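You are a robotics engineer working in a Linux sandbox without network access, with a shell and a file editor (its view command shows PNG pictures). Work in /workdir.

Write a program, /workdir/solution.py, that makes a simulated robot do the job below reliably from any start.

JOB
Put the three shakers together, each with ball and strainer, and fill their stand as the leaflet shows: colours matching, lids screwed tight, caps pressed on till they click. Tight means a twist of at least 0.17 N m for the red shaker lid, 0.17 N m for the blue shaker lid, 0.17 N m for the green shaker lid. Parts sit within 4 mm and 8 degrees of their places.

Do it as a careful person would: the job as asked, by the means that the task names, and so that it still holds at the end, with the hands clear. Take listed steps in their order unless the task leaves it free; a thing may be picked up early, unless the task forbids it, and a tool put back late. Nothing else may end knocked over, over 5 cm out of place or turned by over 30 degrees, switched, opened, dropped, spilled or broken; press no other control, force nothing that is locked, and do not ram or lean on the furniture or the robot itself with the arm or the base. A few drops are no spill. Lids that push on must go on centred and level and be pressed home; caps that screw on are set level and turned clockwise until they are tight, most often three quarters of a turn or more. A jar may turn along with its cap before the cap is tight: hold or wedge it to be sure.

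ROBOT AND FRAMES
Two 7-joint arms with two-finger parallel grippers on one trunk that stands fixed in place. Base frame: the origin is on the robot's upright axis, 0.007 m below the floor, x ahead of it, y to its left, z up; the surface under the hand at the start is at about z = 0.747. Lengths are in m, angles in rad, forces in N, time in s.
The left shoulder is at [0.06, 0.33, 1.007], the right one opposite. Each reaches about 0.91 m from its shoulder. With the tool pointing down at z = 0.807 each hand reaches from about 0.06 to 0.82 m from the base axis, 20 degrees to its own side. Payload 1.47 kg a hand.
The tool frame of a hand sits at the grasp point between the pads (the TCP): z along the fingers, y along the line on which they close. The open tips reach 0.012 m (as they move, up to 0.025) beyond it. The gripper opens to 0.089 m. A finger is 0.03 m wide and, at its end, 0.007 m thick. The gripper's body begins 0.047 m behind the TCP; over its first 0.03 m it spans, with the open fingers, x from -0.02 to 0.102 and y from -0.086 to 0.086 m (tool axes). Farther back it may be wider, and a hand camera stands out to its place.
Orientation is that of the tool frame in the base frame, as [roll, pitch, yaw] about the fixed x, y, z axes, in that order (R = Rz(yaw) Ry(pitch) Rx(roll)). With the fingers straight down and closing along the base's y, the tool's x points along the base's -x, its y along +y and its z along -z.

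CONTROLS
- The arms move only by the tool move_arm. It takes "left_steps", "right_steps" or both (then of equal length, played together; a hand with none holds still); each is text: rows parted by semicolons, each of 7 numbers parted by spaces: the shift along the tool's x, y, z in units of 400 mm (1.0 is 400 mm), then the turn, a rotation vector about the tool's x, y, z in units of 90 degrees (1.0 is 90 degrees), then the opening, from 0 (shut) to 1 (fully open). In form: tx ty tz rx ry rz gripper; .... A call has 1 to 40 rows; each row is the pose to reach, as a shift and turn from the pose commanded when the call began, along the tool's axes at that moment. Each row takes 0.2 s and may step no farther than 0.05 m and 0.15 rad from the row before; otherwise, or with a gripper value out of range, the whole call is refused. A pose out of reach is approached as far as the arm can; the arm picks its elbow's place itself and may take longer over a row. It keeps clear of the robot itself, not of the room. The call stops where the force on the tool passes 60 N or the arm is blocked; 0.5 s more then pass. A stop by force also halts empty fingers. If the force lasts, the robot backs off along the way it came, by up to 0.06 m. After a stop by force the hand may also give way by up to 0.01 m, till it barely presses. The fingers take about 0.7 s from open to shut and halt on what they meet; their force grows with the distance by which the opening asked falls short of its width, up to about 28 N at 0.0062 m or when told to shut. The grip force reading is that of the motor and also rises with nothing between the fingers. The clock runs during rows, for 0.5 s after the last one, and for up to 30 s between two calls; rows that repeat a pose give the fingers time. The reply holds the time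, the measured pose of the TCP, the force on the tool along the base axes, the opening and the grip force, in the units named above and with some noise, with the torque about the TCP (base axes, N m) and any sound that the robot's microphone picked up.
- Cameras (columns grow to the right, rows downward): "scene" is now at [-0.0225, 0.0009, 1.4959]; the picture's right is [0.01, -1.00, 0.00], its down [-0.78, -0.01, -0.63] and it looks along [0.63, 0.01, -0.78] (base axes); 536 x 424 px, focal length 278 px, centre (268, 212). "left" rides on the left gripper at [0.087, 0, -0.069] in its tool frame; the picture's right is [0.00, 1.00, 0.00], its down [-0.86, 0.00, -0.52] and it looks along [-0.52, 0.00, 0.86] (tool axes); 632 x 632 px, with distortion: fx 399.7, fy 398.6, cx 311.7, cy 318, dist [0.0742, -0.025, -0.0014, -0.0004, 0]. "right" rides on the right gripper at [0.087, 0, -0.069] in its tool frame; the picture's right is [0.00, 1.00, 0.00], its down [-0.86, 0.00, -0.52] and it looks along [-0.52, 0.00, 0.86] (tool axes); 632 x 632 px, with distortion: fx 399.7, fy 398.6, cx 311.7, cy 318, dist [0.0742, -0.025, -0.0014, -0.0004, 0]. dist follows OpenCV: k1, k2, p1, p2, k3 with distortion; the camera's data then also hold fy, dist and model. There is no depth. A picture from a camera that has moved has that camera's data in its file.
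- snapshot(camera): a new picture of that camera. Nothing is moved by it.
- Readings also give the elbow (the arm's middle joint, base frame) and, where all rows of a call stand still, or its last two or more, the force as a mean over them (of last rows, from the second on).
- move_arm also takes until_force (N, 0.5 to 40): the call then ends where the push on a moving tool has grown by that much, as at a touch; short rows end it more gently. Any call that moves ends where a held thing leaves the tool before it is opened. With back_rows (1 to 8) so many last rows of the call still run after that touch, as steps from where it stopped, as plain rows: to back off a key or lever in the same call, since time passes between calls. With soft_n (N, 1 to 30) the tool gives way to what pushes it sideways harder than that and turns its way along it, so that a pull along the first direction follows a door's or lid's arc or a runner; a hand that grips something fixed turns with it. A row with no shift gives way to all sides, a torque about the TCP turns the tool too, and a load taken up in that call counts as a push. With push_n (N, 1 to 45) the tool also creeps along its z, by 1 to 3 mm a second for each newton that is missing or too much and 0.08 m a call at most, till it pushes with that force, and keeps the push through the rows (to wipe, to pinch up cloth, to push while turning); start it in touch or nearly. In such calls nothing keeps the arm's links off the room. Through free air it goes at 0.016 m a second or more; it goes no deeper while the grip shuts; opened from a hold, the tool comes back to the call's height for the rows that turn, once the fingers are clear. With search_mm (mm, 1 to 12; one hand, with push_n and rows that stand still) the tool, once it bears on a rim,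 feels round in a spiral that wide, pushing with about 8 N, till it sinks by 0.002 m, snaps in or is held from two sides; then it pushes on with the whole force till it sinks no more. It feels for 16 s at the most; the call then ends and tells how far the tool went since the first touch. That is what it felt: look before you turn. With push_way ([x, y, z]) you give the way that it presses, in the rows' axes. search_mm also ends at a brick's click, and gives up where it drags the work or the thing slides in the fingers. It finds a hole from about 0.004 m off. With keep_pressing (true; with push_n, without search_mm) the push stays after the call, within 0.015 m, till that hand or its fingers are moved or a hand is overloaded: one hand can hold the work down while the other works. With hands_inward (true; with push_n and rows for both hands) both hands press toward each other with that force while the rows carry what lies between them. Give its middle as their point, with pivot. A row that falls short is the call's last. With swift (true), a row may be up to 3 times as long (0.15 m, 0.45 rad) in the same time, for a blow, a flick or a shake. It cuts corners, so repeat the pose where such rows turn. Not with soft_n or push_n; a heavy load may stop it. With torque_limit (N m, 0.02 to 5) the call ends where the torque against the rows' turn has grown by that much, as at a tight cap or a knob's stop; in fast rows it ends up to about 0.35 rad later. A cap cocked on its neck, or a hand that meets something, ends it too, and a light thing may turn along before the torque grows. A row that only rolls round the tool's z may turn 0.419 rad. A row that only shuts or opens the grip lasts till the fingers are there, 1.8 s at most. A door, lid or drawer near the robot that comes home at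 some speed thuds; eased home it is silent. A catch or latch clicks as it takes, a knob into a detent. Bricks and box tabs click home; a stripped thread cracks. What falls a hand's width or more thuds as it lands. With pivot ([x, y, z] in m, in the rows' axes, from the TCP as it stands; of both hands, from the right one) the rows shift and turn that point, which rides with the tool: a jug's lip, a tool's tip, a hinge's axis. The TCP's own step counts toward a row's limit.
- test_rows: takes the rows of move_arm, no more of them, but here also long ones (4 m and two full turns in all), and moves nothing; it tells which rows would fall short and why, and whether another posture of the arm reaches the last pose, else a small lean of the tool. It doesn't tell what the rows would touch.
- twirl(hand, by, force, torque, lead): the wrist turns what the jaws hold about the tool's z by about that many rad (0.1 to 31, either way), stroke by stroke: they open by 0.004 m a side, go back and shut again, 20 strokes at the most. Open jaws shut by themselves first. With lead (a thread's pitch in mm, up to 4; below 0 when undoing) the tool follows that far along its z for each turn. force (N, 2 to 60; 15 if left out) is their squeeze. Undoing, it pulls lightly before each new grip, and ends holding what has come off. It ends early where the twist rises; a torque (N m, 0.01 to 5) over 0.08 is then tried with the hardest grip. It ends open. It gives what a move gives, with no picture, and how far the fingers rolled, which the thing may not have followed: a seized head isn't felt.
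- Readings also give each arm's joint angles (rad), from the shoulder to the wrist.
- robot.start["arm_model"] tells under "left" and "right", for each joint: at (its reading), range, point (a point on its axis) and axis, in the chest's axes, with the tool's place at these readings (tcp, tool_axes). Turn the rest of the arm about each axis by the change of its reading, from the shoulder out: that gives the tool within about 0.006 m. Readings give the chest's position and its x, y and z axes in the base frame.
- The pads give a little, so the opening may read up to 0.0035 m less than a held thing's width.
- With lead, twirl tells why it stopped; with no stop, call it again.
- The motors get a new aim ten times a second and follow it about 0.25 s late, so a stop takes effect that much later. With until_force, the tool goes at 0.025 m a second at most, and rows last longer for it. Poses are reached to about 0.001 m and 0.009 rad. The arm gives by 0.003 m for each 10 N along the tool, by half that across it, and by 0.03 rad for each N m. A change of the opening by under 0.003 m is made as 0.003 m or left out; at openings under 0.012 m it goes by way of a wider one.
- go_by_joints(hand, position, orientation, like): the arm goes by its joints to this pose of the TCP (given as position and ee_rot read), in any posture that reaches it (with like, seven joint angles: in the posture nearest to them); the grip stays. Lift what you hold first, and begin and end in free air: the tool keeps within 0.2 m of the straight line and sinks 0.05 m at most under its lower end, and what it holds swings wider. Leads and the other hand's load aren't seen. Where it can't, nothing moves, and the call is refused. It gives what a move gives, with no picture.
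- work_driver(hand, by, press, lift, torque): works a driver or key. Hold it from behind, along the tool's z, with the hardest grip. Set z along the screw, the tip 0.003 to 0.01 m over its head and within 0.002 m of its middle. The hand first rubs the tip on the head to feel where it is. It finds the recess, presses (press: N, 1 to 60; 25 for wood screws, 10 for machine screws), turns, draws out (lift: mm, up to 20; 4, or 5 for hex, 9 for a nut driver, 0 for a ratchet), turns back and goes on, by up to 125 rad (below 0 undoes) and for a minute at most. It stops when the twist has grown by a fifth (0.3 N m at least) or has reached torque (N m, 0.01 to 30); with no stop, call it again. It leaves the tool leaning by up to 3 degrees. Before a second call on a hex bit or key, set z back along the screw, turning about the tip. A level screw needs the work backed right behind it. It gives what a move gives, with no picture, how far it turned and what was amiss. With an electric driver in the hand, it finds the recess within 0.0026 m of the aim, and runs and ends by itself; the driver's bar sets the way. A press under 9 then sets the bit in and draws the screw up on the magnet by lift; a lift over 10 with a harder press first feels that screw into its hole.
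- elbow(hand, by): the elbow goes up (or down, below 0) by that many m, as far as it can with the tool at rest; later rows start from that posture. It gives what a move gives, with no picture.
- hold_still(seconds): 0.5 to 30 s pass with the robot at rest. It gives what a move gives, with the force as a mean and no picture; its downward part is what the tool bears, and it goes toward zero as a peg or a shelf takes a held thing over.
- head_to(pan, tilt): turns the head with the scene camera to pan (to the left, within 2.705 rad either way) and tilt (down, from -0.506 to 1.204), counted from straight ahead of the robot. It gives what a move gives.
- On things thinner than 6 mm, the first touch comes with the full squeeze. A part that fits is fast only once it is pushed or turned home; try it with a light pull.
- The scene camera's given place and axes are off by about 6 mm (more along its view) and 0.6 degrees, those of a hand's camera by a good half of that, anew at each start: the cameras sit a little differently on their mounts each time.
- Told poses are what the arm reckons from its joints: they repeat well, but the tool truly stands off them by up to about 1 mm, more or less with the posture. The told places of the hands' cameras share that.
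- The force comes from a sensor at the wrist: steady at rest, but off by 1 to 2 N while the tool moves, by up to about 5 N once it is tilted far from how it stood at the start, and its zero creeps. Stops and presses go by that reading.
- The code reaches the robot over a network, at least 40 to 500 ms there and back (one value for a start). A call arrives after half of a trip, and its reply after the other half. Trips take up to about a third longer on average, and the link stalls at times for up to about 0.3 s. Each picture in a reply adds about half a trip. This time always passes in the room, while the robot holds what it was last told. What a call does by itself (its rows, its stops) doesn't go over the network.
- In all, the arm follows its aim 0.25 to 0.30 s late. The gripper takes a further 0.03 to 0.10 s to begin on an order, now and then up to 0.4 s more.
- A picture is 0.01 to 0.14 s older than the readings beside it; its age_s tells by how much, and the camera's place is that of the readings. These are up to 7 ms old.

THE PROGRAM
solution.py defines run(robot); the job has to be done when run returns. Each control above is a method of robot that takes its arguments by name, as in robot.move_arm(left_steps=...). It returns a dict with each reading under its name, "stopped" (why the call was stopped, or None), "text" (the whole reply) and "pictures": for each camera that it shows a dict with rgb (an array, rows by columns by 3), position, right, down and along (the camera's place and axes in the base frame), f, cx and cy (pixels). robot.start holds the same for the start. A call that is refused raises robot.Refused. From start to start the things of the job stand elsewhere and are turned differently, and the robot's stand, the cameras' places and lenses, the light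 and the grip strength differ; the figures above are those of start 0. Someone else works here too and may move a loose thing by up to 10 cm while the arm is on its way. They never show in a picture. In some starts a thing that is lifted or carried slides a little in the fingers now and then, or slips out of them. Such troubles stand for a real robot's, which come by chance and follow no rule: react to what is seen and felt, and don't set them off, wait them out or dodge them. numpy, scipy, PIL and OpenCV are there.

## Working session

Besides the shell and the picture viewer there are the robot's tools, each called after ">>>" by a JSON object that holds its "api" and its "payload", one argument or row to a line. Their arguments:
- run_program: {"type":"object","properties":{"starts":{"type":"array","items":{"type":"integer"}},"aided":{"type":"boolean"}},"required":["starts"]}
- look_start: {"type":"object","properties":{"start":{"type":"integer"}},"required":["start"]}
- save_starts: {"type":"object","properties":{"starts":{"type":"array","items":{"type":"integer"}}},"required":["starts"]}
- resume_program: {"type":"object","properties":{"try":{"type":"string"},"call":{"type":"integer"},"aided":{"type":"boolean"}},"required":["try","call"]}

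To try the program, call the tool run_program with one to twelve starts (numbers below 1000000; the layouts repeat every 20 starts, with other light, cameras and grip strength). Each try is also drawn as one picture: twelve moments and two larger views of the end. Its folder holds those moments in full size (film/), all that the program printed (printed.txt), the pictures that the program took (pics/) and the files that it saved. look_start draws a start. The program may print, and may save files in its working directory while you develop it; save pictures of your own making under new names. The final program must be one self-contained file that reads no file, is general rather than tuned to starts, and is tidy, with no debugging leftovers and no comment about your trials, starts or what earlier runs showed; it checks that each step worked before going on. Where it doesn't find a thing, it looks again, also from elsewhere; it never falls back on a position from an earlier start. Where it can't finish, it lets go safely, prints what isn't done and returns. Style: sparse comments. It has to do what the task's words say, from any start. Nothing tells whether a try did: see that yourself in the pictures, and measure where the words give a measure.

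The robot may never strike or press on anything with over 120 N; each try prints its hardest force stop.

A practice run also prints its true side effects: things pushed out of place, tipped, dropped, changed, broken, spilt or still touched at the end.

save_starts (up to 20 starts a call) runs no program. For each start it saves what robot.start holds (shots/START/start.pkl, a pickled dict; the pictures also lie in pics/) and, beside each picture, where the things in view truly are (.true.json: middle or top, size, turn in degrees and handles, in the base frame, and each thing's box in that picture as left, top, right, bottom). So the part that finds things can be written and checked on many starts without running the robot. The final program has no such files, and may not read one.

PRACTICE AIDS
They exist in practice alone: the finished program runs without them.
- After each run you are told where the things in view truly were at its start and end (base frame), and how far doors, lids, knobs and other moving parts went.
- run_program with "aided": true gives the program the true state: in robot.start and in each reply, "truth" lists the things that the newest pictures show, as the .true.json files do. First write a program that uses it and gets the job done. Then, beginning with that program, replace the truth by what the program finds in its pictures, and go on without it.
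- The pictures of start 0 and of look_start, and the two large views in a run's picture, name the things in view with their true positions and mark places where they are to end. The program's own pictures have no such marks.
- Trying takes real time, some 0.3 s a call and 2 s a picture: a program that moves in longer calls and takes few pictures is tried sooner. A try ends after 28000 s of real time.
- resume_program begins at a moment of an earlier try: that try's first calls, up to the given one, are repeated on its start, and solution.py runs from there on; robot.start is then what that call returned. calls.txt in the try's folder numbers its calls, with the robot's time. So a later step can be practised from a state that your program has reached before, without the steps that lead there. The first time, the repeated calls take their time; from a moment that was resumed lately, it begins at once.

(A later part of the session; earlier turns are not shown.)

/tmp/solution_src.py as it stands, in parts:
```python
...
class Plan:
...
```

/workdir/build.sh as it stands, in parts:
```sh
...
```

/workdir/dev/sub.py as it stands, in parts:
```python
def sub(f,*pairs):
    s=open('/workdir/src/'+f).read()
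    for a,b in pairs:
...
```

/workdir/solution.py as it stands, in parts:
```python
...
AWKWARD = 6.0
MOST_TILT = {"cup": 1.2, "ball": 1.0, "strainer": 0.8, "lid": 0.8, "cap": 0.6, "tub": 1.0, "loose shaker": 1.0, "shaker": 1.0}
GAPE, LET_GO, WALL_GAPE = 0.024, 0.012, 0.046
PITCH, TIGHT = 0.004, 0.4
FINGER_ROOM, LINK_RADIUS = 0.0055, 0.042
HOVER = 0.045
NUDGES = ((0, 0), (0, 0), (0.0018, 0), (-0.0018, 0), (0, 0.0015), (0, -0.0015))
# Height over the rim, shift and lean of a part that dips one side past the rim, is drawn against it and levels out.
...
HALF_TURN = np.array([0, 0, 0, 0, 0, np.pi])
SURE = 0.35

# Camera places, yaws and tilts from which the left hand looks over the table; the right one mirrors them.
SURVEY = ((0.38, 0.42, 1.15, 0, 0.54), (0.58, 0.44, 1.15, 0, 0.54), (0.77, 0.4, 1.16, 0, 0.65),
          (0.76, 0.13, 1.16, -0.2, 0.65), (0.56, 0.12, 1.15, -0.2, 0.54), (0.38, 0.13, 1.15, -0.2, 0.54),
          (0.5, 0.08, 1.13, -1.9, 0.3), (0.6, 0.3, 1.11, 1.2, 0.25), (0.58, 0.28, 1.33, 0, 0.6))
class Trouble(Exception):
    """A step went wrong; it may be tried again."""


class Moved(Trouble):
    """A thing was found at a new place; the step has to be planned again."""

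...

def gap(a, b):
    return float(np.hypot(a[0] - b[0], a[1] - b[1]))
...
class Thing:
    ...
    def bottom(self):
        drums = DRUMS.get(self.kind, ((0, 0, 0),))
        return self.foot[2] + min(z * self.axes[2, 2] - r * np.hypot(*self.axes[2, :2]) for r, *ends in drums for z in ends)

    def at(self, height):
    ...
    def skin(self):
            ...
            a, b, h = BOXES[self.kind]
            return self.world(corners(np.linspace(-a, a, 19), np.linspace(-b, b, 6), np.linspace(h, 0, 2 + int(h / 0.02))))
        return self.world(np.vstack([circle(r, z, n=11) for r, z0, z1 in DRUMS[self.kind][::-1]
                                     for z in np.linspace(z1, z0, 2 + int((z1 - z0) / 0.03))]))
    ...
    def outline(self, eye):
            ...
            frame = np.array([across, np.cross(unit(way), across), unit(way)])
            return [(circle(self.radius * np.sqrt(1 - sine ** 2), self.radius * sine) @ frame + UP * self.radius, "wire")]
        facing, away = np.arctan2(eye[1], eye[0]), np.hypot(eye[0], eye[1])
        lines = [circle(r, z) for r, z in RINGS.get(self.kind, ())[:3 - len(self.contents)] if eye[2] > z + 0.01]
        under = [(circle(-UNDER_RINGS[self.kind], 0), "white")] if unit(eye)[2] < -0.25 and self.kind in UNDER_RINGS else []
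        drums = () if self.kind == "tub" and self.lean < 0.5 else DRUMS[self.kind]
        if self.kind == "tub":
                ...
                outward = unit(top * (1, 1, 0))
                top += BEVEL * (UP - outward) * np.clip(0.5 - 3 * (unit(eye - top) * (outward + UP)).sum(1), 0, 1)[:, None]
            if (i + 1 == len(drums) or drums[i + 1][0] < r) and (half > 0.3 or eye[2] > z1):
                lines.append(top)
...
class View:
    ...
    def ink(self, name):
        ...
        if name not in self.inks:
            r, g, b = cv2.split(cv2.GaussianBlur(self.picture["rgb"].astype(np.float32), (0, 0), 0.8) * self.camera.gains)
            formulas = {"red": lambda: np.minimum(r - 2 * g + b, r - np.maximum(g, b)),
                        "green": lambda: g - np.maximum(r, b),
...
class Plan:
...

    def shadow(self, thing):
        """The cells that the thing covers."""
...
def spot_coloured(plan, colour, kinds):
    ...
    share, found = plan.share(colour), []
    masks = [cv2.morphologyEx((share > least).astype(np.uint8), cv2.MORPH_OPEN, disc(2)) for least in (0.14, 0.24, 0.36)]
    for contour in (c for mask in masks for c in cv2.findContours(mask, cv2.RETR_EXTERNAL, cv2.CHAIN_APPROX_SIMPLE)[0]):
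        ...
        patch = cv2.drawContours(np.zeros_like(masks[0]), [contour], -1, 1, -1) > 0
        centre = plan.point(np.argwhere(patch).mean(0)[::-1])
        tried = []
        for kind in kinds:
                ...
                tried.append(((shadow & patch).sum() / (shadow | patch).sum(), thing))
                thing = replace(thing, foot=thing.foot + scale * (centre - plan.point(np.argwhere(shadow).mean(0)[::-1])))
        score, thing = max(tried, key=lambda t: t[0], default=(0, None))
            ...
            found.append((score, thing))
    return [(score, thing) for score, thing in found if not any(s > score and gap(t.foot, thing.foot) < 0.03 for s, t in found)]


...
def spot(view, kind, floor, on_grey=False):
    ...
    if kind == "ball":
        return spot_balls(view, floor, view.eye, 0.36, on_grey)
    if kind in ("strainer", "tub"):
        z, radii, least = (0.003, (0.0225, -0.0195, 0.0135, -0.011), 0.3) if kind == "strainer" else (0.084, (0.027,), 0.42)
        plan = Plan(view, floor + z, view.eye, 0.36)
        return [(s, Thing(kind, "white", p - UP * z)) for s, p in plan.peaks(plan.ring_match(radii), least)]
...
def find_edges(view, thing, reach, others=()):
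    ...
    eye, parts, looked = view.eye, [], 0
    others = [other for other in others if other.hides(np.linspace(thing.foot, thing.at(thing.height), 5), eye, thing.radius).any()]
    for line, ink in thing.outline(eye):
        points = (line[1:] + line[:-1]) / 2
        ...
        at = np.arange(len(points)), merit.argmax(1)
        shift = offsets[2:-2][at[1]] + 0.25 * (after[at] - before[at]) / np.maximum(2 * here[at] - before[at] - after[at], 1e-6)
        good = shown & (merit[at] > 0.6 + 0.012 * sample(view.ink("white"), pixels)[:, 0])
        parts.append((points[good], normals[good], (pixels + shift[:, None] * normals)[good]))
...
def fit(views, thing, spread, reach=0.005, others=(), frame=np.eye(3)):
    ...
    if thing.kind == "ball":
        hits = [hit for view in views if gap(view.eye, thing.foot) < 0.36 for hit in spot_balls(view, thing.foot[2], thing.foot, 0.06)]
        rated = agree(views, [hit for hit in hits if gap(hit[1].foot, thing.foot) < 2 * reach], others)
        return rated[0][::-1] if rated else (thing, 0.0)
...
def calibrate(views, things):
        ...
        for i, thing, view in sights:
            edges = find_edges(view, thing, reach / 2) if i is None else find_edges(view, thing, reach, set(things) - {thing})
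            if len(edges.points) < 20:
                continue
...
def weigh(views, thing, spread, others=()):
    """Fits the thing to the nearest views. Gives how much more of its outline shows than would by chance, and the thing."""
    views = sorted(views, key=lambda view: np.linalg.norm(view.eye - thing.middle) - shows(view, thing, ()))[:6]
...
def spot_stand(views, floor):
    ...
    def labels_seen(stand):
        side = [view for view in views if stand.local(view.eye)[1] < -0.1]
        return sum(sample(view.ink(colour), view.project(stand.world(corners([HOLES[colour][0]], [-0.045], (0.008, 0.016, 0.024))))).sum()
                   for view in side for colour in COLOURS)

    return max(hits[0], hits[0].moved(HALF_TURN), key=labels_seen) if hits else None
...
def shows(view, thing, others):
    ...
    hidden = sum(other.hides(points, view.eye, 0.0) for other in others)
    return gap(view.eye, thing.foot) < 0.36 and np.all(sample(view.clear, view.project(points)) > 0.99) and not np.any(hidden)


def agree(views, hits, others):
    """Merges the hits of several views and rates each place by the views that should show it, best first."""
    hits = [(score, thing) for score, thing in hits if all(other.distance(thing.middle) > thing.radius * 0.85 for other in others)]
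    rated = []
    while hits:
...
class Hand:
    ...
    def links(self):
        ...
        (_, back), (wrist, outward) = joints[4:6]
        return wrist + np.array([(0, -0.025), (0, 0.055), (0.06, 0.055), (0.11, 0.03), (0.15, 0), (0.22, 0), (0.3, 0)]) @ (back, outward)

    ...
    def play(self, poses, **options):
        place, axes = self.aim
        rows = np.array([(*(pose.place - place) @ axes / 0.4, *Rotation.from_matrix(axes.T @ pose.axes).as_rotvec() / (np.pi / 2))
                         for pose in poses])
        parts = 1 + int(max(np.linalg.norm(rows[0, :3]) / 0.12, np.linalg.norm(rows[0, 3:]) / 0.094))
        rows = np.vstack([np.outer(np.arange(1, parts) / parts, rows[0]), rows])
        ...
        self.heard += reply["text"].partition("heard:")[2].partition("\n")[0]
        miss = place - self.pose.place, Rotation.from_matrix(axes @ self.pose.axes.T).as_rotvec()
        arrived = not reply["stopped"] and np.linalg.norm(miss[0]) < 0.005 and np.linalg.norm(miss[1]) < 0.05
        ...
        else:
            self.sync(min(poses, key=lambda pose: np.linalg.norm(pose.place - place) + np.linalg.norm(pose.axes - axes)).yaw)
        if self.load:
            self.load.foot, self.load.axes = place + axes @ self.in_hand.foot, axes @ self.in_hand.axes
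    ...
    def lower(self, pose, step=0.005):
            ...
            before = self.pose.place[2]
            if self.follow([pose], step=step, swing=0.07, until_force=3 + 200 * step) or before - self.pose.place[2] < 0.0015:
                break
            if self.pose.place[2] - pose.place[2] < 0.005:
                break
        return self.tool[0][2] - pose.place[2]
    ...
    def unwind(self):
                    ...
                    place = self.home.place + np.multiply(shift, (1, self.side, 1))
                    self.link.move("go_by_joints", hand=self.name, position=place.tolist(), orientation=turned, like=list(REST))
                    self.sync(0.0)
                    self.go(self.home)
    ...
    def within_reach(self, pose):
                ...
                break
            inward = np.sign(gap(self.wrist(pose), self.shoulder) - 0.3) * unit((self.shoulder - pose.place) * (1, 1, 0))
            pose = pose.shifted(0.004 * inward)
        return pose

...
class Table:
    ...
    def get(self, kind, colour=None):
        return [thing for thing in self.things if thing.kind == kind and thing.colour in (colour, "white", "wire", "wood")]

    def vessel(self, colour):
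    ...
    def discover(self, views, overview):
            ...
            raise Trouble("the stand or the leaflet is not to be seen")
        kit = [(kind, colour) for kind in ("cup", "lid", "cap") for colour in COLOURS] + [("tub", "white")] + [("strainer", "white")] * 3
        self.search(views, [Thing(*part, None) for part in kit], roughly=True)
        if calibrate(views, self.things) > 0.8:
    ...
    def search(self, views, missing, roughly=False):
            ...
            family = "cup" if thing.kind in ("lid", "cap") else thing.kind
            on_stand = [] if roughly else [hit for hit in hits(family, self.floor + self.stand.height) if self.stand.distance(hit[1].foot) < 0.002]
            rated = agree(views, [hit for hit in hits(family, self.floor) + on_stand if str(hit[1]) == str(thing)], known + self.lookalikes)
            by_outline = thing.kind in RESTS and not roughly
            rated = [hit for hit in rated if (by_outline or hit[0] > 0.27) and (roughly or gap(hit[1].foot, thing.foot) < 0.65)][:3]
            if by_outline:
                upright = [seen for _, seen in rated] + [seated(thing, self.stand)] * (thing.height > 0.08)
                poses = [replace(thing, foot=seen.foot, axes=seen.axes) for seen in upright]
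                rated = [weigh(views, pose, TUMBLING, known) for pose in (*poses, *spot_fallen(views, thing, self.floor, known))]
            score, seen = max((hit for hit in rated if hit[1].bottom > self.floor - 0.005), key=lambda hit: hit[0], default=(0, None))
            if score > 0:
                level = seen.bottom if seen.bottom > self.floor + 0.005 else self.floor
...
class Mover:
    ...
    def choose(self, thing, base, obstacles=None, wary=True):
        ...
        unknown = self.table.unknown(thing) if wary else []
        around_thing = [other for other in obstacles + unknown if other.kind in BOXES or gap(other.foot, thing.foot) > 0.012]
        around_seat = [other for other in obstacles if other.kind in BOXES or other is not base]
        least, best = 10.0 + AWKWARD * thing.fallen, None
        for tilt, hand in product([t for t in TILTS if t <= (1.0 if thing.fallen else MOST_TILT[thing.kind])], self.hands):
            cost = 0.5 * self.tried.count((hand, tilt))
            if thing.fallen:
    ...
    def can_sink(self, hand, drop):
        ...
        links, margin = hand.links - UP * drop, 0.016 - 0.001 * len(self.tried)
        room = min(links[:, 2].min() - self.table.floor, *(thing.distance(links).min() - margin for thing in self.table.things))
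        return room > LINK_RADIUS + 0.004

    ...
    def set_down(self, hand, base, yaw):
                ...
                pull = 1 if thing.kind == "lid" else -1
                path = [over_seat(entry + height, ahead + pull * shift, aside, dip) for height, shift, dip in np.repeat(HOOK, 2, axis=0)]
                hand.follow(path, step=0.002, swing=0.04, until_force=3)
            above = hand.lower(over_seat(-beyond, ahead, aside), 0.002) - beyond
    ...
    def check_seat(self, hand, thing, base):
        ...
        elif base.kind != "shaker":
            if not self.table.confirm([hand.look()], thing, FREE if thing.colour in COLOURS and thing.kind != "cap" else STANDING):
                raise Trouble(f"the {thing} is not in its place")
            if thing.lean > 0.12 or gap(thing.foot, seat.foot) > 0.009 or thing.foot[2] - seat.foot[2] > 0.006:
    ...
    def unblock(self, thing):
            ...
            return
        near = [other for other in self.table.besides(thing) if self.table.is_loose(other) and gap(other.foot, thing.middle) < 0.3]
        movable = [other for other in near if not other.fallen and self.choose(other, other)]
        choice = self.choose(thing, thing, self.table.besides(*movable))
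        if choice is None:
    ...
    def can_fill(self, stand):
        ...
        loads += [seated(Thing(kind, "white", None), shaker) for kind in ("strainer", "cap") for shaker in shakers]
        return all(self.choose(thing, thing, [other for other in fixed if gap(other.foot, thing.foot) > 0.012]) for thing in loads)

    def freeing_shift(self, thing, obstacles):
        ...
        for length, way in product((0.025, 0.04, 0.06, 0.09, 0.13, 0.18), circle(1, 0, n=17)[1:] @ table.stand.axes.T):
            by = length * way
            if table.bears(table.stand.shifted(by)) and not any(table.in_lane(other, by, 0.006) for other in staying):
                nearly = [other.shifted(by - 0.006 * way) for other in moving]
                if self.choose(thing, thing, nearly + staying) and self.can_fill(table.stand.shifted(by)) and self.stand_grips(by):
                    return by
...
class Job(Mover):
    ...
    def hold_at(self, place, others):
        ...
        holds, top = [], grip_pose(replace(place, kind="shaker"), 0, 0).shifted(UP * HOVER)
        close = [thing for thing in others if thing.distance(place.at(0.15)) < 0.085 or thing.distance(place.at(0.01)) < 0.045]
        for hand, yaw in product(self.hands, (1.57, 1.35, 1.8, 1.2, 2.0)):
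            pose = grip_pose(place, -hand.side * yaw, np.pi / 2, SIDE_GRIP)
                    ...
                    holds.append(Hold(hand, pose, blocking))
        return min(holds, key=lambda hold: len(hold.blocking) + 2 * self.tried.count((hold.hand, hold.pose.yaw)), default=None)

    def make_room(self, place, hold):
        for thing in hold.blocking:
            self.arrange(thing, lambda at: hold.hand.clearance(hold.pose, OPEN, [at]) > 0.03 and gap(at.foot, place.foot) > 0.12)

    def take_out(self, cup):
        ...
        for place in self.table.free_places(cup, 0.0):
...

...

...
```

```bash
cd /workdir/dev; rm -rf src_bak3; cp -r ../src src_bak3; cat > e62.py <<'E'
from sub import *
sub(A,
('"cap": 0.6, "tub": 1.0, "loose shaker"','"cap": 0.6, "tub": 1.0,\n             "loose shaker"'),
("""        return self.foot[2] + min(z * self.axes[2, 2] - r * np.hypot(*self.axes[2, :2]) for r, *ends in drums for z in ends)
""","""        sine, cosine = np.hypot(*self.axes[2, :2]), self.axes[2, 2]
        return self.foot[2] + min(z * cosine - r * sine for r, *ends in drums for z in ends)
"""),
("""            return self.world(corners(np.linspace(-a, a, 19), np.linspace(-b, b, 6), np.linspace(h, 0, 2 + int(h / 0.02))))
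""","""            levels = np.linspace(h, 0, 2 + int(h / 0.02))
            return self.world(corners(np.linspace(-a, a, 19), np.linspace(-b, b, 6), levels))
"""),
("""            return [(circle(self.radius * np.sqrt(1 - sine ** 2), self.radius * sine) @ frame + UP * self.radius, "wire")]
""","""            return [(self.radius * (circle(np.sqrt(1 - sine ** 2), sine) @ frame + UP), "wire")]
"""),
("""        under = [(circle(-UNDER_RINGS[self.kind], 0), "white")] if unit(eye)[2] < -0.25 and self.kind in UNDER_RINGS else []
""","""        from_below = unit(eye)[2] < -0.25 and self.kind in UNDER_RINGS
        under = [(circle(-UNDER_RINGS[self.kind], 0), "white")] if from_below else []
"""),
("""                top += BEVEL * (UP - outward) * np.clip(0.5 - 3 * (unit(eye - top) * (outward + UP)).sum(1), 0, 1)[:, None]
""","""                hidden = np.clip(0.5 - 3 * (unit(eye - top) * (outward + UP)).sum(1), 0, 1)
                top += BEVEL * (UP - outward) * hidden[:, None]
"""),
('''class Moved(Trouble):
    """A thing was found at a new place; the step has to be planned again."""''','''class Replan(Trouble):
    """All places are still known, but the step has to be planned again."""'''),
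('''    """A step went wrong; it may be tried again."""''','''    """A step went wrong; it may be tried again after a new look over the table."""'''))
sub(B,
("""            r, g, b = cv2.split(cv2.GaussianBlur(self.picture["rgb"].astype(np.float32), (0, 0), 0.8) * self.camera.gains)
""","""            smooth = cv2.GaussianBlur(self.picture["rgb"].astype(np.float32), (0, 0), 0.8)
            r, g, b = cv2.split(smooth * self.camera.gains)
"""),
("""    masks = [cv2.morphologyEx((share > least).astype(np.uint8), cv2.MORPH_OPEN""","""    masks = [cv2.morphologyEx(np.uint8(share > least), cv2.MORPH_OPEN"""),
("""        centre = plan.point(np.argwhere(patch).mean(0)[::-1])
""","""        centre = plan.centre(patch)
"""),
("""(centre - plan.point(np.argwhere(shadow).mean(0)[::-1])))""","""(centre - plan.centre(shadow)))"""),
("""    def shadow(self, thing):""","""    def centre(self, cells):
        return self.point(np.argwhere(cells).mean(0)[::-1])

    def shadow(self, thing):"""),
("""    return [(score, thing) for score, thing in found if not any(""","""    return [(score, thing) for score, thing in found
            if not any("""),
("""        z, radii, least = (0.003, (0.0225, -0.0195, 0.0135, -0.011), 0.3) if kind == "strainer" else (0.084, (0.027,), 0.42)
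""","""        z, radii, least = RING_PATTERNS[kind]
"""),
("""    if kind in ("strainer", "tub"):
        z,""","""    if kind in RING_PATTERNS:
        z,"""),
("""    others = [other for other in others if other.hides(np.linspace(thing.foot, thing.at(thing.height), 5), eye, thing.radius).any()]
""","""    axis = np.linspace(thing.foot, thing.at(thing.height), 5)
    others = [other for other in others if other.hides(axis, eye, thing.radius).any()]
"""),
("""        shift = offsets[2:-2][at[1]] + 0.25 * (after[at] - before[at]) / np.maximum(2 * here[at] - before[at] - after[at], 1e-6)
""","""        bend = np.maximum(2 * here[at] - before[at] - after[at], 1e-6)
        shift = offsets[2:-2][at[1]] + 0.25 * (after[at] - before[at]) / bend
"""),
("""        hits = [hit for view in views if gap(view.eye, thing.foot) < 0.36 for hit in spot_balls(view, thing.foot[2], thing.foot, 0.06)]
""","""        near = [view for view in views if gap(view.eye, thing.foot) < SIGHT]
        hits = [hit for view in near for hit in spot_balls(view, thing.foot[2], thing.foot, 0.06)]
"""),
("spot_balls(view, floor, view.eye, 0.36, on_grey)","spot_balls(view, floor, view.eye, SIGHT, on_grey)"),
("Plan(view, floor + z, view.eye, 0.36)","Plan(view, floor + z, view.eye, SIGHT)"),
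("""            edges = find_edges(view, thing, reach / 2) if i is None else find_edges(view, thing, reach, set(things) - {thing})
""","""            if i is None:
                edges = find_edges(view, thing, reach / 2)
            else:
                edges = find_edges(view, thing, reach, set(things) - {thing})
"""),
("Fits the thing to the nearest views. Gives how much more of its outline shows than would by chance, and the thing.",
 "Fits the thing to the nearest views. Gives how much more of its outline shows than by chance, and the thing."),
("""        return sum(sample(view.ink(colour), view.project(stand.world(corners([HOLES[colour][0]], [-0.045], (0.008, 0.016, 0.024))))).sum()
                   for view in side for colour in COLOURS)
""","""        labels = [(colour, corners([HOLES[colour][0]], [-0.045], (0.008, 0.016, 0.024))) for colour in COLOURS]
        return sum(sample(view.ink(colour), view.project(stand.world(points))).sum()
                   for view in side for colour, points in labels)
"""),
("""    return gap(view.eye, thing.foot) < 0.36 and np.all(sample(view.clear, view.project(points)) > 0.99) and not np.any(hidden)
""","""    framed = np.all(sample(view.clear, view.project(points)) > 0.99)
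    return gap(view.eye, thing.foot) < SIGHT and framed and not np.any(hidden)
"""),
("""    hits = [(score, thing) for score, thing in hits if all(""","""    hits = [(score, thing) for score, thing in hits
            if all("""))
sub(A,("SURE = 0.35\n","""SURE = 0.35
SIGHT = 0.36
# Height, radii and least match of the rings by which the white parts are spotted.
RING_PATTERNS = {"strainer": (0.003, (0.0225, -0.0195, 0.0135, -0.011), 0.3), "tub": (0.084, (0.027,), 0.42)}
"""),
("HOVER = 0.045\n","""# Points inside the wrist and the forearm: how far back from the wrist joint and how far out along its axis.
FOREARM = np.array([(0, -0.025), (0, 0.055), (0.06, 0.055), (0.11, 0.03), (0.15, 0), (0.22, 0), (0.3, 0)])
HOVER = 0.045
"""))
sub(C,
("""np.array([(0, -0.025), (0, 0.055), (0.06, 0.055), (0.11, 0.03), (0.15, 0), (0.22, 0), (0.3, 0)]) @""","FOREARM @"),
("""        rows = np.array([(*(pose.place - place) @ axes / 0.4, *Rotation.from_matrix(axes.T @ pose.axes).as_rotvec() / (np.pi / 2))
                         for pose in poses])
""","""        rows = np.array([(*(pose.place - place) @ axes / 0.4, *rotvec_of(axes.T @ pose.axes) / (np.pi / 2))
                         for pose in poses])
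"""),
("Rotation.from_matrix(axes @ self.pose.axes.T).as_rotvec()","rotvec_of(axes @ self.pose.axes.T)"),
("""            self.sync(min(poses, key=lambda pose: np.linalg.norm(pose.place - place) + np.linalg.norm(pose.axes - axes)).yaw)
""","""            reached = min(poses, key=lambda pose: np.linalg.norm(pose.place - place) + np.linalg.norm(pose.axes - axes))
            self.sync(reached.yaw)
"""),
("""            if self.follow([pose], step=step, swing=0.07, until_force=3 + 200 * step) or before - self.pose.place[2] < 0.0015:
                break
            if self.pose.place[2] - pose.place[2] < 0.005:
""","""            arrived = self.follow([pose], step=step, swing=0.07, until_force=3 + 200 * step)
            if arrived or before - self.pose.place[2] < 0.0015 or self.pose.place[2] - pose.place[2] < 0.005:
"""),
("""position=place.tolist(), orientation=turned, like=list(REST))""","""position=place.tolist(), orientation=turned,
                                   like=list(REST))"""),
("""            inward = np.sign(gap(self.wrist(pose), self.shoulder) - 0.3) * unit((self.shoulder - pose.place) * (1, 1, 0))
            pose = pose.shifted(0.004 * inward)
""","""            inward = unit((self.shoulder - pose.place) * (1, 1, 0))
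            pose = pose.shifted(0.004 * np.sign(gap(self.wrist(pose), self.shoulder) - 0.3) * inward)
"""))
sub(A,("def gap(a, b):","def rotvec_of(axes):\n    return Rotation.from_matrix(axes).as_rotvec()\n\n\ndef gap(a, b):"))
sub(D,
("""        return [thing for thing in self.things if thing.kind == kind and thing.colour in (colour, "white", "wire", "wood")]
""","""        colours = colour, "white", "wire", "wood"
        return [thing for thing in self.things if thing.kind == kind and thing.colour in colours]
"""),
("""        kit = [(kind, colour) for kind in ("cup", "lid", "cap") for colour in COLOURS] + [("tub", "white")] + [("strainer", "white")] * 3
""","""        kit = [*product(("cup", "lid", "cap"), COLOURS), ("tub", "white")] + [("strainer", "white")] * 3
"""),
("""            on_stand = [] if roughly else [hit for hit in hits(family, self.floor + self.stand.height) if self.stand.distance(hit[1].foot) < 0.002]
            rated = agree(views, [hit for hit in hits(family, self.floor) + on_stand if str(hit[1]) == str(thing)], known + self.lookalikes)
            by_outline = thing.kind in RESTS and not roughly
            rated = [hit for hit in rated if (by_outline or hit[0] > 0.27) and (roughly or gap(hit[1].foot, thing.foot) < 0.65)][:3]
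            if by_outline:
                upright = [seen for _, seen in rated] + [seated(thing, self.stand)] * (thing.height > 0.08)
                poses = [replace(thing, foot=seen.foot, axes=seen.axes) for seen in upright]
                rated = [weigh(views, pose, TUMBLING, known) for pose in (*poses, *spot_fallen(views, thing, self.floor, known))]
            score, seen = max((hit for hit in rated if hit[1].bottom > self.floor - 0.005), key=lambda hit: hit[0], default=(0, None))
""","""            raised = [] if roughly else hits(family, self.floor + self.stand.height)
            likely = hits(family, self.floor) + [hit for hit in raised if self.stand.distance(hit[1].foot) < 0.002]
            rated = agree(views, [hit for hit in likely if str(hit[1]) == str(thing)], known + self.lookalikes)
            rated = [(score - 0.27, seen) for score, seen in rated if roughly or gap(seen.foot, thing.foot) < 0.65]
            if thing.kind in RESTS and not roughly:
                upright = [seen for _, seen in rated[:3]] + [seated(thing, self.stand)] * (thing.height > 0.08)
                poses = [replace(thing, foot=seen.foot, axes=seen.axes) for seen in upright]
                poses += spot_fallen(views, thing, self.floor, known)
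                rated = [weigh(views, pose, TUMBLING, known) for pose in poses]
            rated = [(score, seen) for score, seen in rated if seen.bottom > self.floor - 0.005]
            score, seen = max(rated, key=lambda hit: hit[0], default=(0, None))
"""))
s=open('/workdir/src/'+D).read(); open('/workdir/src/'+D,'w').write('\n'+s.lstrip('\n'))
s=open('/workdir/src/'+E).read(); open('/workdir/src/'+E,'w').write(s.replace('Moved','Replan'))
sub(E,
("""        around_thing = [other for other in obstacles + unknown if other.kind""","""        around_thing = [other for other in obstacles + unknown
                        if other.kind"""),
("""        for tilt, hand in product([t for t in TILTS if t <= (1.0 if thing.fallen else MOST_TILT[thing.kind])], self.hands):
""","""        most_tilt = 1.0 if thing.fallen else MOST_TILT[thing.kind]
        for tilt, hand in product([tilt for tilt in TILTS if tilt <= most_tilt], self.hands):
"""),
("""        room = min(links[:, 2].min() - self.table.floor, *(thing.distance(links).min() - margin for thing in self.table.things))
""","""        nearest = min(thing.distance(links).min() for thing in self.table.things)
        room = min(links[:, 2].min() - self.table.floor, nearest - margin)
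"""),
("""aside, dip) for height, shift, dip in np.repeat""","""aside, dip)
                        for height, shift, dip in np.repeat"""),
("""            if not self.table.confirm([hand.look()], thing, FREE if thing.colour in COLOURS and thing.kind != "cap" else STANDING):
""","""            spread = FREE if thing.colour in COLOURS and thing.kind != "cap" else STANDING
            if not self.table.confirm([hand.look()], thing, spread):
"""),
("""        near = [other for other in self.table.besides(thing) if self.table.is_loose(other) and gap(other.foot, thing.middle) < 0.3]
        movable = [other for other in near if not other.fallen and self.choose(other, other)]
""","""        loose = filter(self.table.is_loose, self.table.besides(thing))
        near = [other for other in loose if gap(other.foot, thing.middle) < 0.3]
        movable = [other for other in near if not other.fallen and self.choose(other, other)]
"""),
("""gap(other.foot, thing.foot) > 0.012]) for thing in loads)""","""gap(other.foot, thing.foot) > 0.012])
                   for thing in loads)"""),
("""            by = length * way
            if table.bears(table.stand.shifted(by)) and""","""            by = length * way
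            stand = table.stand.shifted(by)
            if table.bears(stand) and"""),
("self.can_fill(table.stand.shifted(by)) and","self.can_fill(stand) and"),
("""        close = [thing for thing in others if thing.distance(place""","""        close = [thing for thing in others
                 if thing.distance(place"""),
("""        return min(holds, key=lambda hold: len(hold.blocking) + 2 * self.tried.count((hold.hand, hold.pose.yaw)), default=None)
""","""        holds.sort(key=lambda hold: len(hold.blocking) + 2 * self.tried.count((hold.hand, hold.pose.yaw)))
        return holds[0] if holds else None
"""),
("""        for thing in hold.blocking:
            self.arrange(thing, lambda at: hold.hand.clearance(hold.pose, OPEN, [at]) > 0.03 and""","""        room = partial(hold.hand.clearance, hold.pose, OPEN)
        for thing in hold.blocking:
            self.arrange(thing, lambda at: room([at]) > 0.03 and"""),
("""[replace(place, foot=place.foot + (x, y, 0)) for x, y in""","""[place.shifted((x, y, 0)) for x, y in"""),
("""        parts = sorted(self.table.get(kind, colour), key=lambda part: (gap(part.foot, vessel.foot) > 0.02, -part.foot[1]))
""","""        parts = self.table.get(kind, colour)
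        parts.sort(key=lambda part: (gap(part.foot, vessel.foot) > 0.02, -part.foot[1]))
"""),
("""        grip = grip_pose(replace(shaker, foot=np.array([*lid.foot[:2], self.table.floor])), over.yaw + 1.0, 0, SCREW_GRIP)
""","""        centred = replace(shaker, foot=np.array([*lid.foot[:2], self.table.floor]))
        grip = grip_pose(centred, over.yaw + 1.0, 0, SCREW_GRIP)
"""),
("""        home = self.table.confirm([hand.look()], lid, others=()) and lid.foot[2]""","""        seen = self.table.confirm([hand.look()], lid, others=())
        home = seen and lid.foot[2]"""),
("""            return f"{vessel.colour} shaker's {kind}", len(vessel.contents) > FILLING.index(kind), partial(self.add, kind, vessel.colour)
""","""            done = len(vessel.contents) > FILLING.index(kind)
            return f"{vessel.colour} shaker's {kind}", done, partial(self.add, kind, vessel.colour)

        def placing(name, thing, done=False):
            return f"{name} in the stand", done or table.in_its_hole(thing), partial(self.transfer, thing, table.stand)
"""),
("""yield f"{cup.colour} cup in the stand", table.in_its_hole(cup) or len(cup.contents) > 1, partial(self.transfer, cup, table.stand)""",
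 """yield placing(f"{cup.colour} cup", cup, len(cup.contents) > 1)"""),
("""yield f"{shaker.colour} shaker in the stand", table.in_its_hole(shaker), partial(self.transfer, shaker, table.stand)""",
 """yield placing(f"{shaker.colour} shaker", shaker)"""),
("""yield "tub in the stand", table.in_its_hole(tub), partial(self.transfer, tub, table.stand)""","""yield placing("tub", tub)"""))
E
python3 e62.py; cd ..; ./build.sh final; python3 dev/lint.py | head -5;  awk 'length>120{print FILENAME":"FNR": "$0}' solution.py; grep -l Moved dev/*.py | tr '\n' ' '; cat dev/dryall.sh
```

```text
1781 solution.py
once: ['__str__']
hides 306 {'eye', 'margin'}
outline 309 {'eye'}
max len 129 0 over 130
triple blank []
solution.py:657:         found += [(s, replace(shape, foot=shape.foot + (p - shape.middle) * (1, 1, 0))) for s, p in plan.peaks(score, 0.2, 0.06)]
dev/dry.py dev/e3.py dev/e40.py dev/e62.py dev/e8.py dev/final_044.py #!/bin/bash
cd /workdir/dev; export OMP_NUM_THREADS=1
(python3 dry.py $(seq $1 2 $2) 2>&1 | grep -v '^ ' & python3 dry.py $(seq $(($1+1)) 2 $2) 2>&1 | grep -v '^ '; wait) | sed 's/tilts.*[a-z][a-z][01]\.[0-9]//' | sort -n | cut -c1-150
```

```bash
cd /workdir/dev; sed -i 's/Moved/Replan/g' dry.py; python3 - <<'E'
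from sub import *
sub(B,("(1, 1, 0))) for s, p in plan.peaks(score, 0.2, 0.06)]","(1, 1, 0)))\n                  for s, p in plan.peaks(score, 0.2, 0.06)]"))
E
cd ..; ./build.sh dev; cd dev; timeout 400 ./dryall.sh 0 19; OMP_NUM_THREADS=1 timeout 160 python3 t53.py '048_start15'
```

```text
1863 solution.py
0 ok 3s 23 moves; tilts  l-1.57 l-1.57 l-1.57
1 ok 6s 25 moves;  l-1.57 l-1.57 l-1.57
2 ok 4s 22 moves;  l-1.57 l-1.57 l-1.57
3 ok 4s 22 moves;  r1.57 r1.57 r1.57
4 ok 5s 24 moves; tilts  l-1.57 l-1.57 l-1.57
5 ok 6s 22 moves;  l-2.0 l-2.0 l-2.0
6 ok 3s 22 moves;  l-1.57 l-1.57 l-1.57
7 ok 8s 23 moves; tilts  r1.35 r1.57 r1.57
8 ok 4s 23 moves;  l-1.57 l-1.57 l-1.57
9 ok 5s 23 moves;  l-1.57 l-1.57 l-1.57
10 ok 6s 24 moves;  l-1.57 l-1.57 l-1.57
11 ok 5s 23 moves;  r1.57 r1.57 r1.57
12 ok 6s 23 moves;  l-1.57 l-1.57 l-1.57
13 ok 4s 24 moves;  l-1.57 r1.8 r1.8
14 ok 3s 22 moves;  l-1.57 l-1.57 l-1.57
15 ok 7s 27 moves; tilts  pull [-0.15563323 -0.03712545  r1.57 r1.57 r1.57
16 ok 6s 23 moves;  l-1.57 l-1.57 l-1.8
17 ok 3s 24 moves;  l-1.57 l-1.57 l-1.57
18 ok 7s 26 moves;  pull [-0.13985162  0.00644397  r1.35 r1.35 r1.57
19 ok 8s 23 moves;  l-1.57 l-1.57 l-1.57
048_start15 379 red cup [0.456 0.138 0.826] l0.00 | was 288.10 [0.456 0.138 0.826] l0.00 y-2.6 
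048_start15 594 green cup [0.575 0.036 0.773] l1.55 | was 95.15 [0.575 0.036 0.773] l1.56 y-1.0 
048_start15 594 green cap [0.413 0.135 0.758] l0.00 | was 153.15 [0.413 0.135 0.757] l0.02 y-2.3 
048_start15 767 green cup [ 0.5   -0.122  0.826] l0.00 | was 279.95 [ 0.5   -0.122  0.826] l0.00 y-1.7 
048_start15 959 green cup [0.547 0.105 0.826] l0.00 | was -15.00 [0.631 0.246 0.834] l0.00 y0.0 
048_start15 1005 green cup [0.547 0.104 0.826] l0.00 | was -15.00 [0.629 0.25  0.834] l0.00 y2.2 
```

>>> {"api": "run_program", "payload": {
  "starts": [129,130,131,132,133,135,138]
}}

```text
start 129: the program ran to its end; ended at 1883 s after 813 calls; force stops 0; side effects: none; picture: runs/050_start129/film.png
truly, at the start (base frame, m): shaker stand middle [0.673, -0.048, 0.761], turned -74.0 degrees; red shaker cup middle [0.622, 0.34, 0.822], turned -148.0 degrees; strainer middle [0.476, 0.153, 0.755], turned 27.0 degrees; blue shaker cup middle [0.642, 0.213, 0.822], turned 170.0 degrees; whisk ball middle [0.469, 0.317, 0.762], turned 132.0 degrees; strainer middle [0.824, 0.105, 0.755], turned -97.0 degrees; green shaker cup middle [0.803, 0.198, 0.822], turned -37.0 degrees; whisk ball middle [0.828, 0.315, 0.762], turned 168.0 degrees; strainer middle [0.48, -0.112, 0.755], turned -143.0 degrees; whey tub middle [0.529, 0.057, 0.787], turned -16.0 degrees; red shaker lid middle [0.683, -0.289, 0.766], turned 31.0 degrees; red spout cap middle [0.545, -0.265, 0.754], turned -5.0 degrees; blue shaker lid middle [0.536, -0.339, 0.766], turned 17.0 degrees; blue spout cap middle [0.66, -0.366, 0.754], turned -6.0 degrees; green shaker lid middle [0.468, -0.209, 0.766], turned -41.0 degrees; green spout cap middle [0.464, -0.378, 0.754], turned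 75.0 degrees
truly, at the end (base frame, m): shaker stand middle [0.673, -0.048, 0.761], turned -74.0 degrees; red shaker cup middle [0.636, 0.081, 0.83], turned 157.0 degrees; blue shaker cup middle [0.661, -0.005, 0.83], turned 133.0 degrees; green shaker cup middle [0.687, -0.091, 0.83], turned -85.0 degrees; whey tub middle [0.711, -0.178, 0.795], turned -32.0 degrees; red shaker lid middle [0.636, 0.081, 0.916], turned -179.0 degrees; red spout cap middle [0.636, 0.081, 0.932], turned 23.0 degrees; blue shaker lid middle [0.661, -0.005, 0.916], turned -130.0 degrees; blue spout cap middle [0.661, -0.005, 0.932], turned 28.0 degrees; green shaker lid middle [0.687, -0.091, 0.916], turned -159.0 degrees; green spout cap middle [0.687, -0.091, 0.932], turned 102.0 degrees; address label middle [0.547, 0.623, 0.82], turned -88.0 degrees; label feeder middle [0.573, 0.624, 0.782], turned -88.0 degrees
red shaker's strainer: the strainer slipped out of the fingers
red shaker's strainer: the strainer slipped out of the fingers
red shaker's strainer: the strainer slipped out of the fingers
blue shaker's lid: the blue lid is not where it was
All three shakers and the tub are in the stand.

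start 130: the program ran to its end; ended at 1217 s after 555 calls; force stops 0; side effects: none; picture: runs/050_start130/film.png
truly, at the start (base frame, m): shaker stand middle [0.724, 0.069, 0.751], turned -86.0 degrees; red shaker cup middle [0.6, 0.273, 0.813], turned -174.0 degrees; whisk ball middle [0.606, 0.394, 0.752], turned 3.0 degrees; strainer middle [0.463, -0.024, 0.746], turned 12.0 degrees; blue shaker cup middle [0.498, 0.397, 0.813], turned -135.0 degrees; whisk ball middle [0.477, 0.253, 0.752], turned 34.0 degrees; strainer middle [0.577, 0.2, 0.746], turned -74.0 degrees; green shaker cup middle [0.688, 0.337, 0.813], turned 47.0 degrees; whisk ball middle [0.542, 0.032, 0.752], turned -125.0 degrees; strainer middle [0.596, -0.04, 0.746], turned -25.0 degrees; whey tub middle [0.472, -0.298, 0.777], turned 48.0 degrees; red shaker lid middle [0.566, -0.198, 0.756], turned 85.0 degrees; red spout cap middle [0.599, 0.119, 0.744], turned -10.0 degrees; blue shaker lid middle [0.629, -0.312, 0.756], turned -85.0 degrees; blue spout cap middle [0.725, -0.314, 0.744], turned 124.0 degrees; green shaker lid middle [0.708, -0.195, 0.756], turned 14.0 degrees
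truly, at the end (base frame, m): shaker stand middle [0.724, 0.069, 0.751], turned -86.0 degrees; red shaker cup middle [0.715, 0.203, 0.821], turned 167.0 degrees; blue shaker cup middle [0.721, 0.115, 0.821], turned 161.0 degrees; green shaker cup middle [0.727, 0.025, 0.821], turned -39.0 degrees; whey tub middle [0.734, -0.066, 0.785], turned 76.0 degrees; red shaker lid middle [0.715, 0.203, 0.906], turned -92.0 degrees; red spout cap middle [0.715, 0.203, 0.922], turned 23.0 degrees; blue shaker lid middle [0.721, 0.115, 0.906], turned 104.0 degrees; blue spout cap middle [0.721, 0.115, 0.922], turned -136.0 degrees; green shaker lid middle [0.727, 0.025, 0.906], turned 162.0 degrees; green spout cap middle [0.727, 0.025, 0.923], turned 124.0 degrees; cable sheave middle [0.501, -0.649, 0.744], turned -92.0 degrees
All three shakers and the tub are in the stand.

start 131: the program ran to its end; ended at 1290 s after 571 calls; force stops 0; side effects: none; picture: runs/050_start131/film.png
truly, at the start (base frame, m): shaker stand middle [0.683, 0.132, 0.749], turned -82.0 degrees; red shaker cup middle [0.646, 0.412, 0.81], turned -174.0 degrees; whisk ball middle [0.505, 0.501, 0.75], turned 44.0 degrees; strainer middle [0.417, 0.207, 0.743], turned -50.0 degrees; blue shaker cup middle [0.438, 0.335, 0.81], turned 96.0 degrees; whisk ball middle [0.407, 0.413, 0.75], turned 128.0 degrees; strainer middle [0.51, -0.007, 0.743], turned -30.0 degrees; green shaker cup middle [0.59, 0.488, 0.81], turned 138.0 degrees; whisk ball middle [0.518, 0.16, 0.75], turned 56.0 degrees; strainer middle [0.49, 0.256, 0.743], turned 107.0 degrees; whey tub middle [0.512, 0.072, 0.775], turned 17.0 degrees; red shaker lid middle [0.73, -0.243, 0.754], turned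 -112.0 degrees; red spout cap middle [0.58, 0.154, 0.742], turned -44.0 degrees; blue shaker lid middle [0.515, -0.206, 0.754], turned 49.0 degrees; blue spout cap middle [0.569, -0.095, 0.742], turned -74.0 degrees; green shaker lid middle [0.66, -0.136, 0.754], turned 169.0 degrees
truly, at the end (base frame, m): shaker stand middle [0.683, 0.132, 0.749], turned -82.0 degrees; red shaker cup middle [0.665, 0.265, 0.818], turned 177.0 degrees; blue shaker cup middle [0.678, 0.176, 0.818], turned 47.0 degrees; green shaker cup middle [0.691, 0.087, 0.818], turned 83.0 degrees; whey tub middle [0.702, -0.002, 0.783], turned 14.0 degrees; red shaker lid middle [0.665, 0.265, 0.904], turned 124.0 degrees; red spout cap middle [0.665, 0.265, 0.92], turned -112.0 degrees; blue shaker lid middle [0.678, 0.176, 0.904], turned -141.0 degrees; blue spout cap middle [0.678, 0.176, 0.92], turned -48.0 degrees; green shaker lid middle [0.691, 0.087, 0.904], turned -14.0 degrees; green spout cap middle [0.691, 0.087, 0.92], turned -31.0 degrees; address label middle [0.47, 0.729, 0.808], turned -84.0 degrees
All three shakers and the tub are in the stand.

start 132: the program ran to its end; ended at 1471 s after 649 calls; force stops 0; side effects: none; picture: runs/050_start132/film.png
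truly, at the start (base frame, m): shaker stand middle [0.782, 0.051, 0.759], turned -97.0 degrees; red shaker cup middle [0.925, 0.301, 0.82], turned 7.0 degrees; strainer middle [0.634, 0.216, 0.753], turned -78.0 degrees; blue shaker cup middle [0.557, 0.25, 0.82], turned 105.0 degrees; whisk ball middle [0.587, 0.421, 0.76], turned 8.0 degrees; strainer middle [0.616, 0.07, 0.753], turned -100.0 degrees; green shaker cup middle [0.725, 0.322, 0.82], turned -29.0 degrees; whisk ball middle [0.523, 0.076, 0.76], turned 52.0 degrees; strainer middle [0.535, -0.172, 0.753], turned 46.0 degrees; whey tub middle [0.621, -0.369, 0.785], turned -6.0 degrees; red shaker lid middle [0.701, -0.281, 0.764], turned -77.0 degrees; red spout cap middle [0.526, -0.027, 0.752], turned -5.0 degrees; blue shaker lid middle [0.624, -0.154, 0.764], turned 67.0 degrees; blue spout cap middle [0.6, -0.251, 0.752], turned 84.0 degrees; green shaker lid middle [0.72, -0.184, 0.764], turned 53.0 degrees; green spout cap middle [0.588, -0.025, 0.752], turned -144.0 degrees
truly, at the end (base frame, m): shaker stand middle [0.782, 0.051, 0.759], turned -97.0 degrees; red shaker cup middle [0.798, 0.185, 0.828], turned 19.0 degrees; blue shaker cup middle [0.788, 0.096, 0.828], turned 142.0 degrees; green shaker cup middle [0.778, 0.007, 0.828], turned -68.0 degrees; whey tub middle [0.768, -0.083, 0.793], turned 29.0 degrees; red shaker lid middle [0.798, 0.185, 0.914], turned 107.0 degrees; red spout cap middle [0.798, 0.185, 0.93], turned 10.0 degrees; blue shaker lid middle [0.788, 0.096, 0.914], turned -13.0 degrees; blue spout cap middle [0.788, 0.096, 0.93], turned 123.0 degrees; green shaker lid middle [0.778, 0.007, 0.914], turned -140.0 degrees; green spout cap middle [0.778, 0.007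, 0.93], turned -132.0 degrees; cable sheave middle [0.531, -0.657, 0.752], turned -94.0 degrees
blue shaker's cap: the blue cap is not where it was
All three shakers and the tub are in the stand.

start 133: the program ran to its end; ended at 1381 s after 586 calls; force stops 0; side effects: none; picture: runs/050_start133/film.png
truly, at the start (base frame, m): shaker stand middle [0.684, 0.158, 0.761], turned -89.0 degrees; red shaker cup middle [0.801, 0.467, 0.822], turned 84.0 degrees; whisk ball middle [0.443, 0.193, 0.762], turned -122.0 degrees; strainer middle [0.526, 0.319, 0.755], turned -152.0 degrees; blue shaker cup middle [0.878, 0.29, 0.822], turned 78.0 degrees; whisk ball middle [0.575, 0.236, 0.762], turned -85.0 degrees; strainer middle [0.613, 0.474, 0.755], turned 150.0 degrees; green shaker cup middle [0.444, 0.546, 0.822], turned -112.0 degrees; whisk ball middle [0.524, 0.529, 0.762], turned -132.0 degrees; strainer middle [0.572, -0.069, 0.755], turned -114.0 degrees; whey tub middle [0.492, -0.02, 0.787], turned 9.0 degrees; red shaker lid middle [0.53, -0.191, 0.766], turned 109.0 degrees; red spout cap middle [0.472, 0.11, 0.754], turned -97.0 degrees; blue shaker lid middle [0.564, 0.117, 0.766], turned -115.0 degrees; blue spout cap middle [0.451, -0.167, 0.754], turned -158.0 degrees; green shaker lid middle [0.689, -0.184, 0.766], turned 11.0 degrees
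truly, at the end (base frame, m): shaker stand middle [0.684, 0.158, 0.761], turned -89.0 degrees; red shaker cup middle [0.682, 0.293, 0.83], turned 63.0 degrees; blue shaker cup middle [0.684, 0.203, 0.83], turned 55.0 degrees; green shaker cup middle [0.685, 0.113, 0.83], turned 170.0 degrees; whey tub middle [0.686, 0.023, 0.795], turned -2.0 degrees; red shaker lid middle [0.682, 0.293, 0.916], turned -69.0 degrees; red spout cap middle [0.682, 0.293, 0.932], turned -141.0 degrees; blue shaker lid middle [0.684, 0.203, 0.916], turned 41.0 degrees; blue spout cap middle [0.684, 0.203, 0.932], turned -118.0 degrees; green shaker lid middle [0.685, 0.113, 0.916], turned 177.0 degrees; green spout cap middle [0.685, 0.113, 0.932], turned -77.0 degrees; cable sheave middle [0.502, -0.568, 0.754], turned -89.0 degrees
All three shakers and the tub are in the stand.

start 135: the program ran to its end; ended at 1420 s after 668 calls; force stops 0; side effects: none; picture: runs/050_start135/film.png
truly, at the start (base frame, m): shaker stand middle [0.742, 0.277, 0.765], turned 6.0 degrees; red shaker cup middle [0.412, 0.405, 0.826], turned -78.0 degrees; whisk ball middle [0.678, 0.479, 0.766], turned 97.0 degrees; strainer middle [0.473, -0.135, 0.759], turned 99.0 degrees; blue shaker cup middle [0.54, 0.435, 0.826], turned 27.0 degrees; whisk ball middle [0.699, 0.182, 0.766], turned -135.0 degrees; strainer middle [0.458, -0.031, 0.759], turned -12.0 degrees; green shaker cup middle [0.487, 0.311, 0.826], turned 84.0 degrees; whisk ball middle [0.439, 0.047, 0.766], turned 158.0 degrees; strainer middle [0.528, -0.244, 0.759], turned 175.0 degrees; whey tub middle [0.62, 0.144, 0.791], turned 158.0 degrees; red shaker lid middle [0.576, -0.1, 0.77], turned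 -74.0 degrees; red spout cap middle [0.473, 0.21, 0.758], turned -41.0 degrees; blue shaker lid middle [0.691, 0.028, 0.77], turned -69.0 degrees; blue spout cap middle [0.517, 0.063, 0.758], turned 26.0 degrees; green shaker lid middle [0.683, -0.131, 0.77], turned 119.0 degrees
truly, at the end (base frame, m): shaker stand middle [0.586, 0.241, 0.765], turned 6.0 degrees; red shaker cup middle [0.452, 0.225, 0.834], turned -123.0 degrees; blue shaker cup middle [0.542, 0.237, 0.834], turned -5.0 degrees; green shaker cup middle [0.632, 0.247, 0.834], turned 63.0 degrees; whey tub middle [0.72, 0.256, 0.799], turned -75.0 degrees; red shaker lid middle [0.452, 0.225, 0.92], turned 129.0 degrees; red spout cap middle [0.452, 0.225, 0.936], turned -17.0 degrees; blue shaker lid middle [0.542, 0.237, 0.92], turned 130.0 degrees; blue spout cap middle [0.542, 0.237, 0.936], turned 137.0 degrees; green shaker lid middle [0.632, 0.247, 0.92], turned -29.0 degrees; green spout cap middle [0.632, 0.247, 0.937], turned -14.0 degrees; address label middle [0.45, 0.707, 0.824], turned -83.0 degrees; label feeder middle [0.475, 0.71, 0.786], turned -83.0 degrees; cable sheave middle [0.555, -0.635, 0.758], turned -83.0 degrees
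stand within reach: the ball was hemmed in
green shaker's strainer: the strainer is not where it was
All three shakers and the tub are in the stand.

start 138: the program ran to its end; ended at 1405 s after 628 calls; force stops 0; side effects: none; picture: runs/050_start138/film.png
truly, at the start (base frame, m): shaker stand middle [0.803, 0.063, 0.755], turned 171.0 degrees; red shaker cup middle [0.734, 0.193, 0.817], turned 10.0 degrees; whisk ball middle [0.495, 0.094, 0.756], turned 99.0 degrees; strainer middle [0.536, 0.193, 0.75], turned -57.0 degrees; blue shaker cup middle [0.888, 0.183, 0.817], turned -163.0 degrees; whisk ball middle [0.561, 0.016, 0.756], turned 168.0 degrees; strainer middle [0.701, -0.038, 0.75], turned 103.0 degrees; green shaker cup middle [0.749, 0.313, 0.817], turned 91.0 degrees; whisk ball middle [0.53, 0.326, 0.756], turned 86.0 degrees; strainer middle [0.457, -0.091, 0.75], turned 68.0 degrees; whey tub middle [0.504, -0.366, 0.781], turned 175.0 degrees; red shaker lid middle [0.605, -0.36, 0.76], turned -68.0 degrees; red spout cap middle [0.578, -0.27, 0.748], turned 41.0 degrees; blue shaker lid middle [0.598, -0.176, 0.76], turned 2.0 degrees; blue spout cap middle [0.556, -0.435, 0.748], turned 29.0 degrees; green shaker lid middle [0.477, -0.448, 0.76], turned -154.0 degrees
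truly, at the end (base frame, m): shaker stand middle [0.667, 0.07, 0.755], turned 171.0 degrees; red shaker cup middle [0.801, 0.05, 0.825], turned -5.0 degrees; blue shaker cup middle [0.711, 0.063, 0.825], turned 175.0 degrees; green shaker cup middle [0.623, 0.077, 0.825], turned 78.0 degrees; whey tub middle [0.534, 0.091, 0.789], turned -128.0 degrees; red shaker lid middle [0.801, 0.05, 0.91], turned 165.0 degrees; red spout cap middle [0.801, 0.05, 0.926], turned 67.0 degrees; blue shaker lid middle [0.711, 0.063, 0.91], turned -129.0 degrees; blue spout cap middle [0.711, 0.063, 0.926], turned -7.0 degrees; green shaker lid middle [0.623, 0.077, 0.91], turned -175.0 degrees; green spout cap middle [0.623, 0.077, 0.927], turned 157.0 degrees; address label middle [0.637, 0.582, 0.814], turned -95.0 degrees
All three shakers and the tub are in the stand.
```

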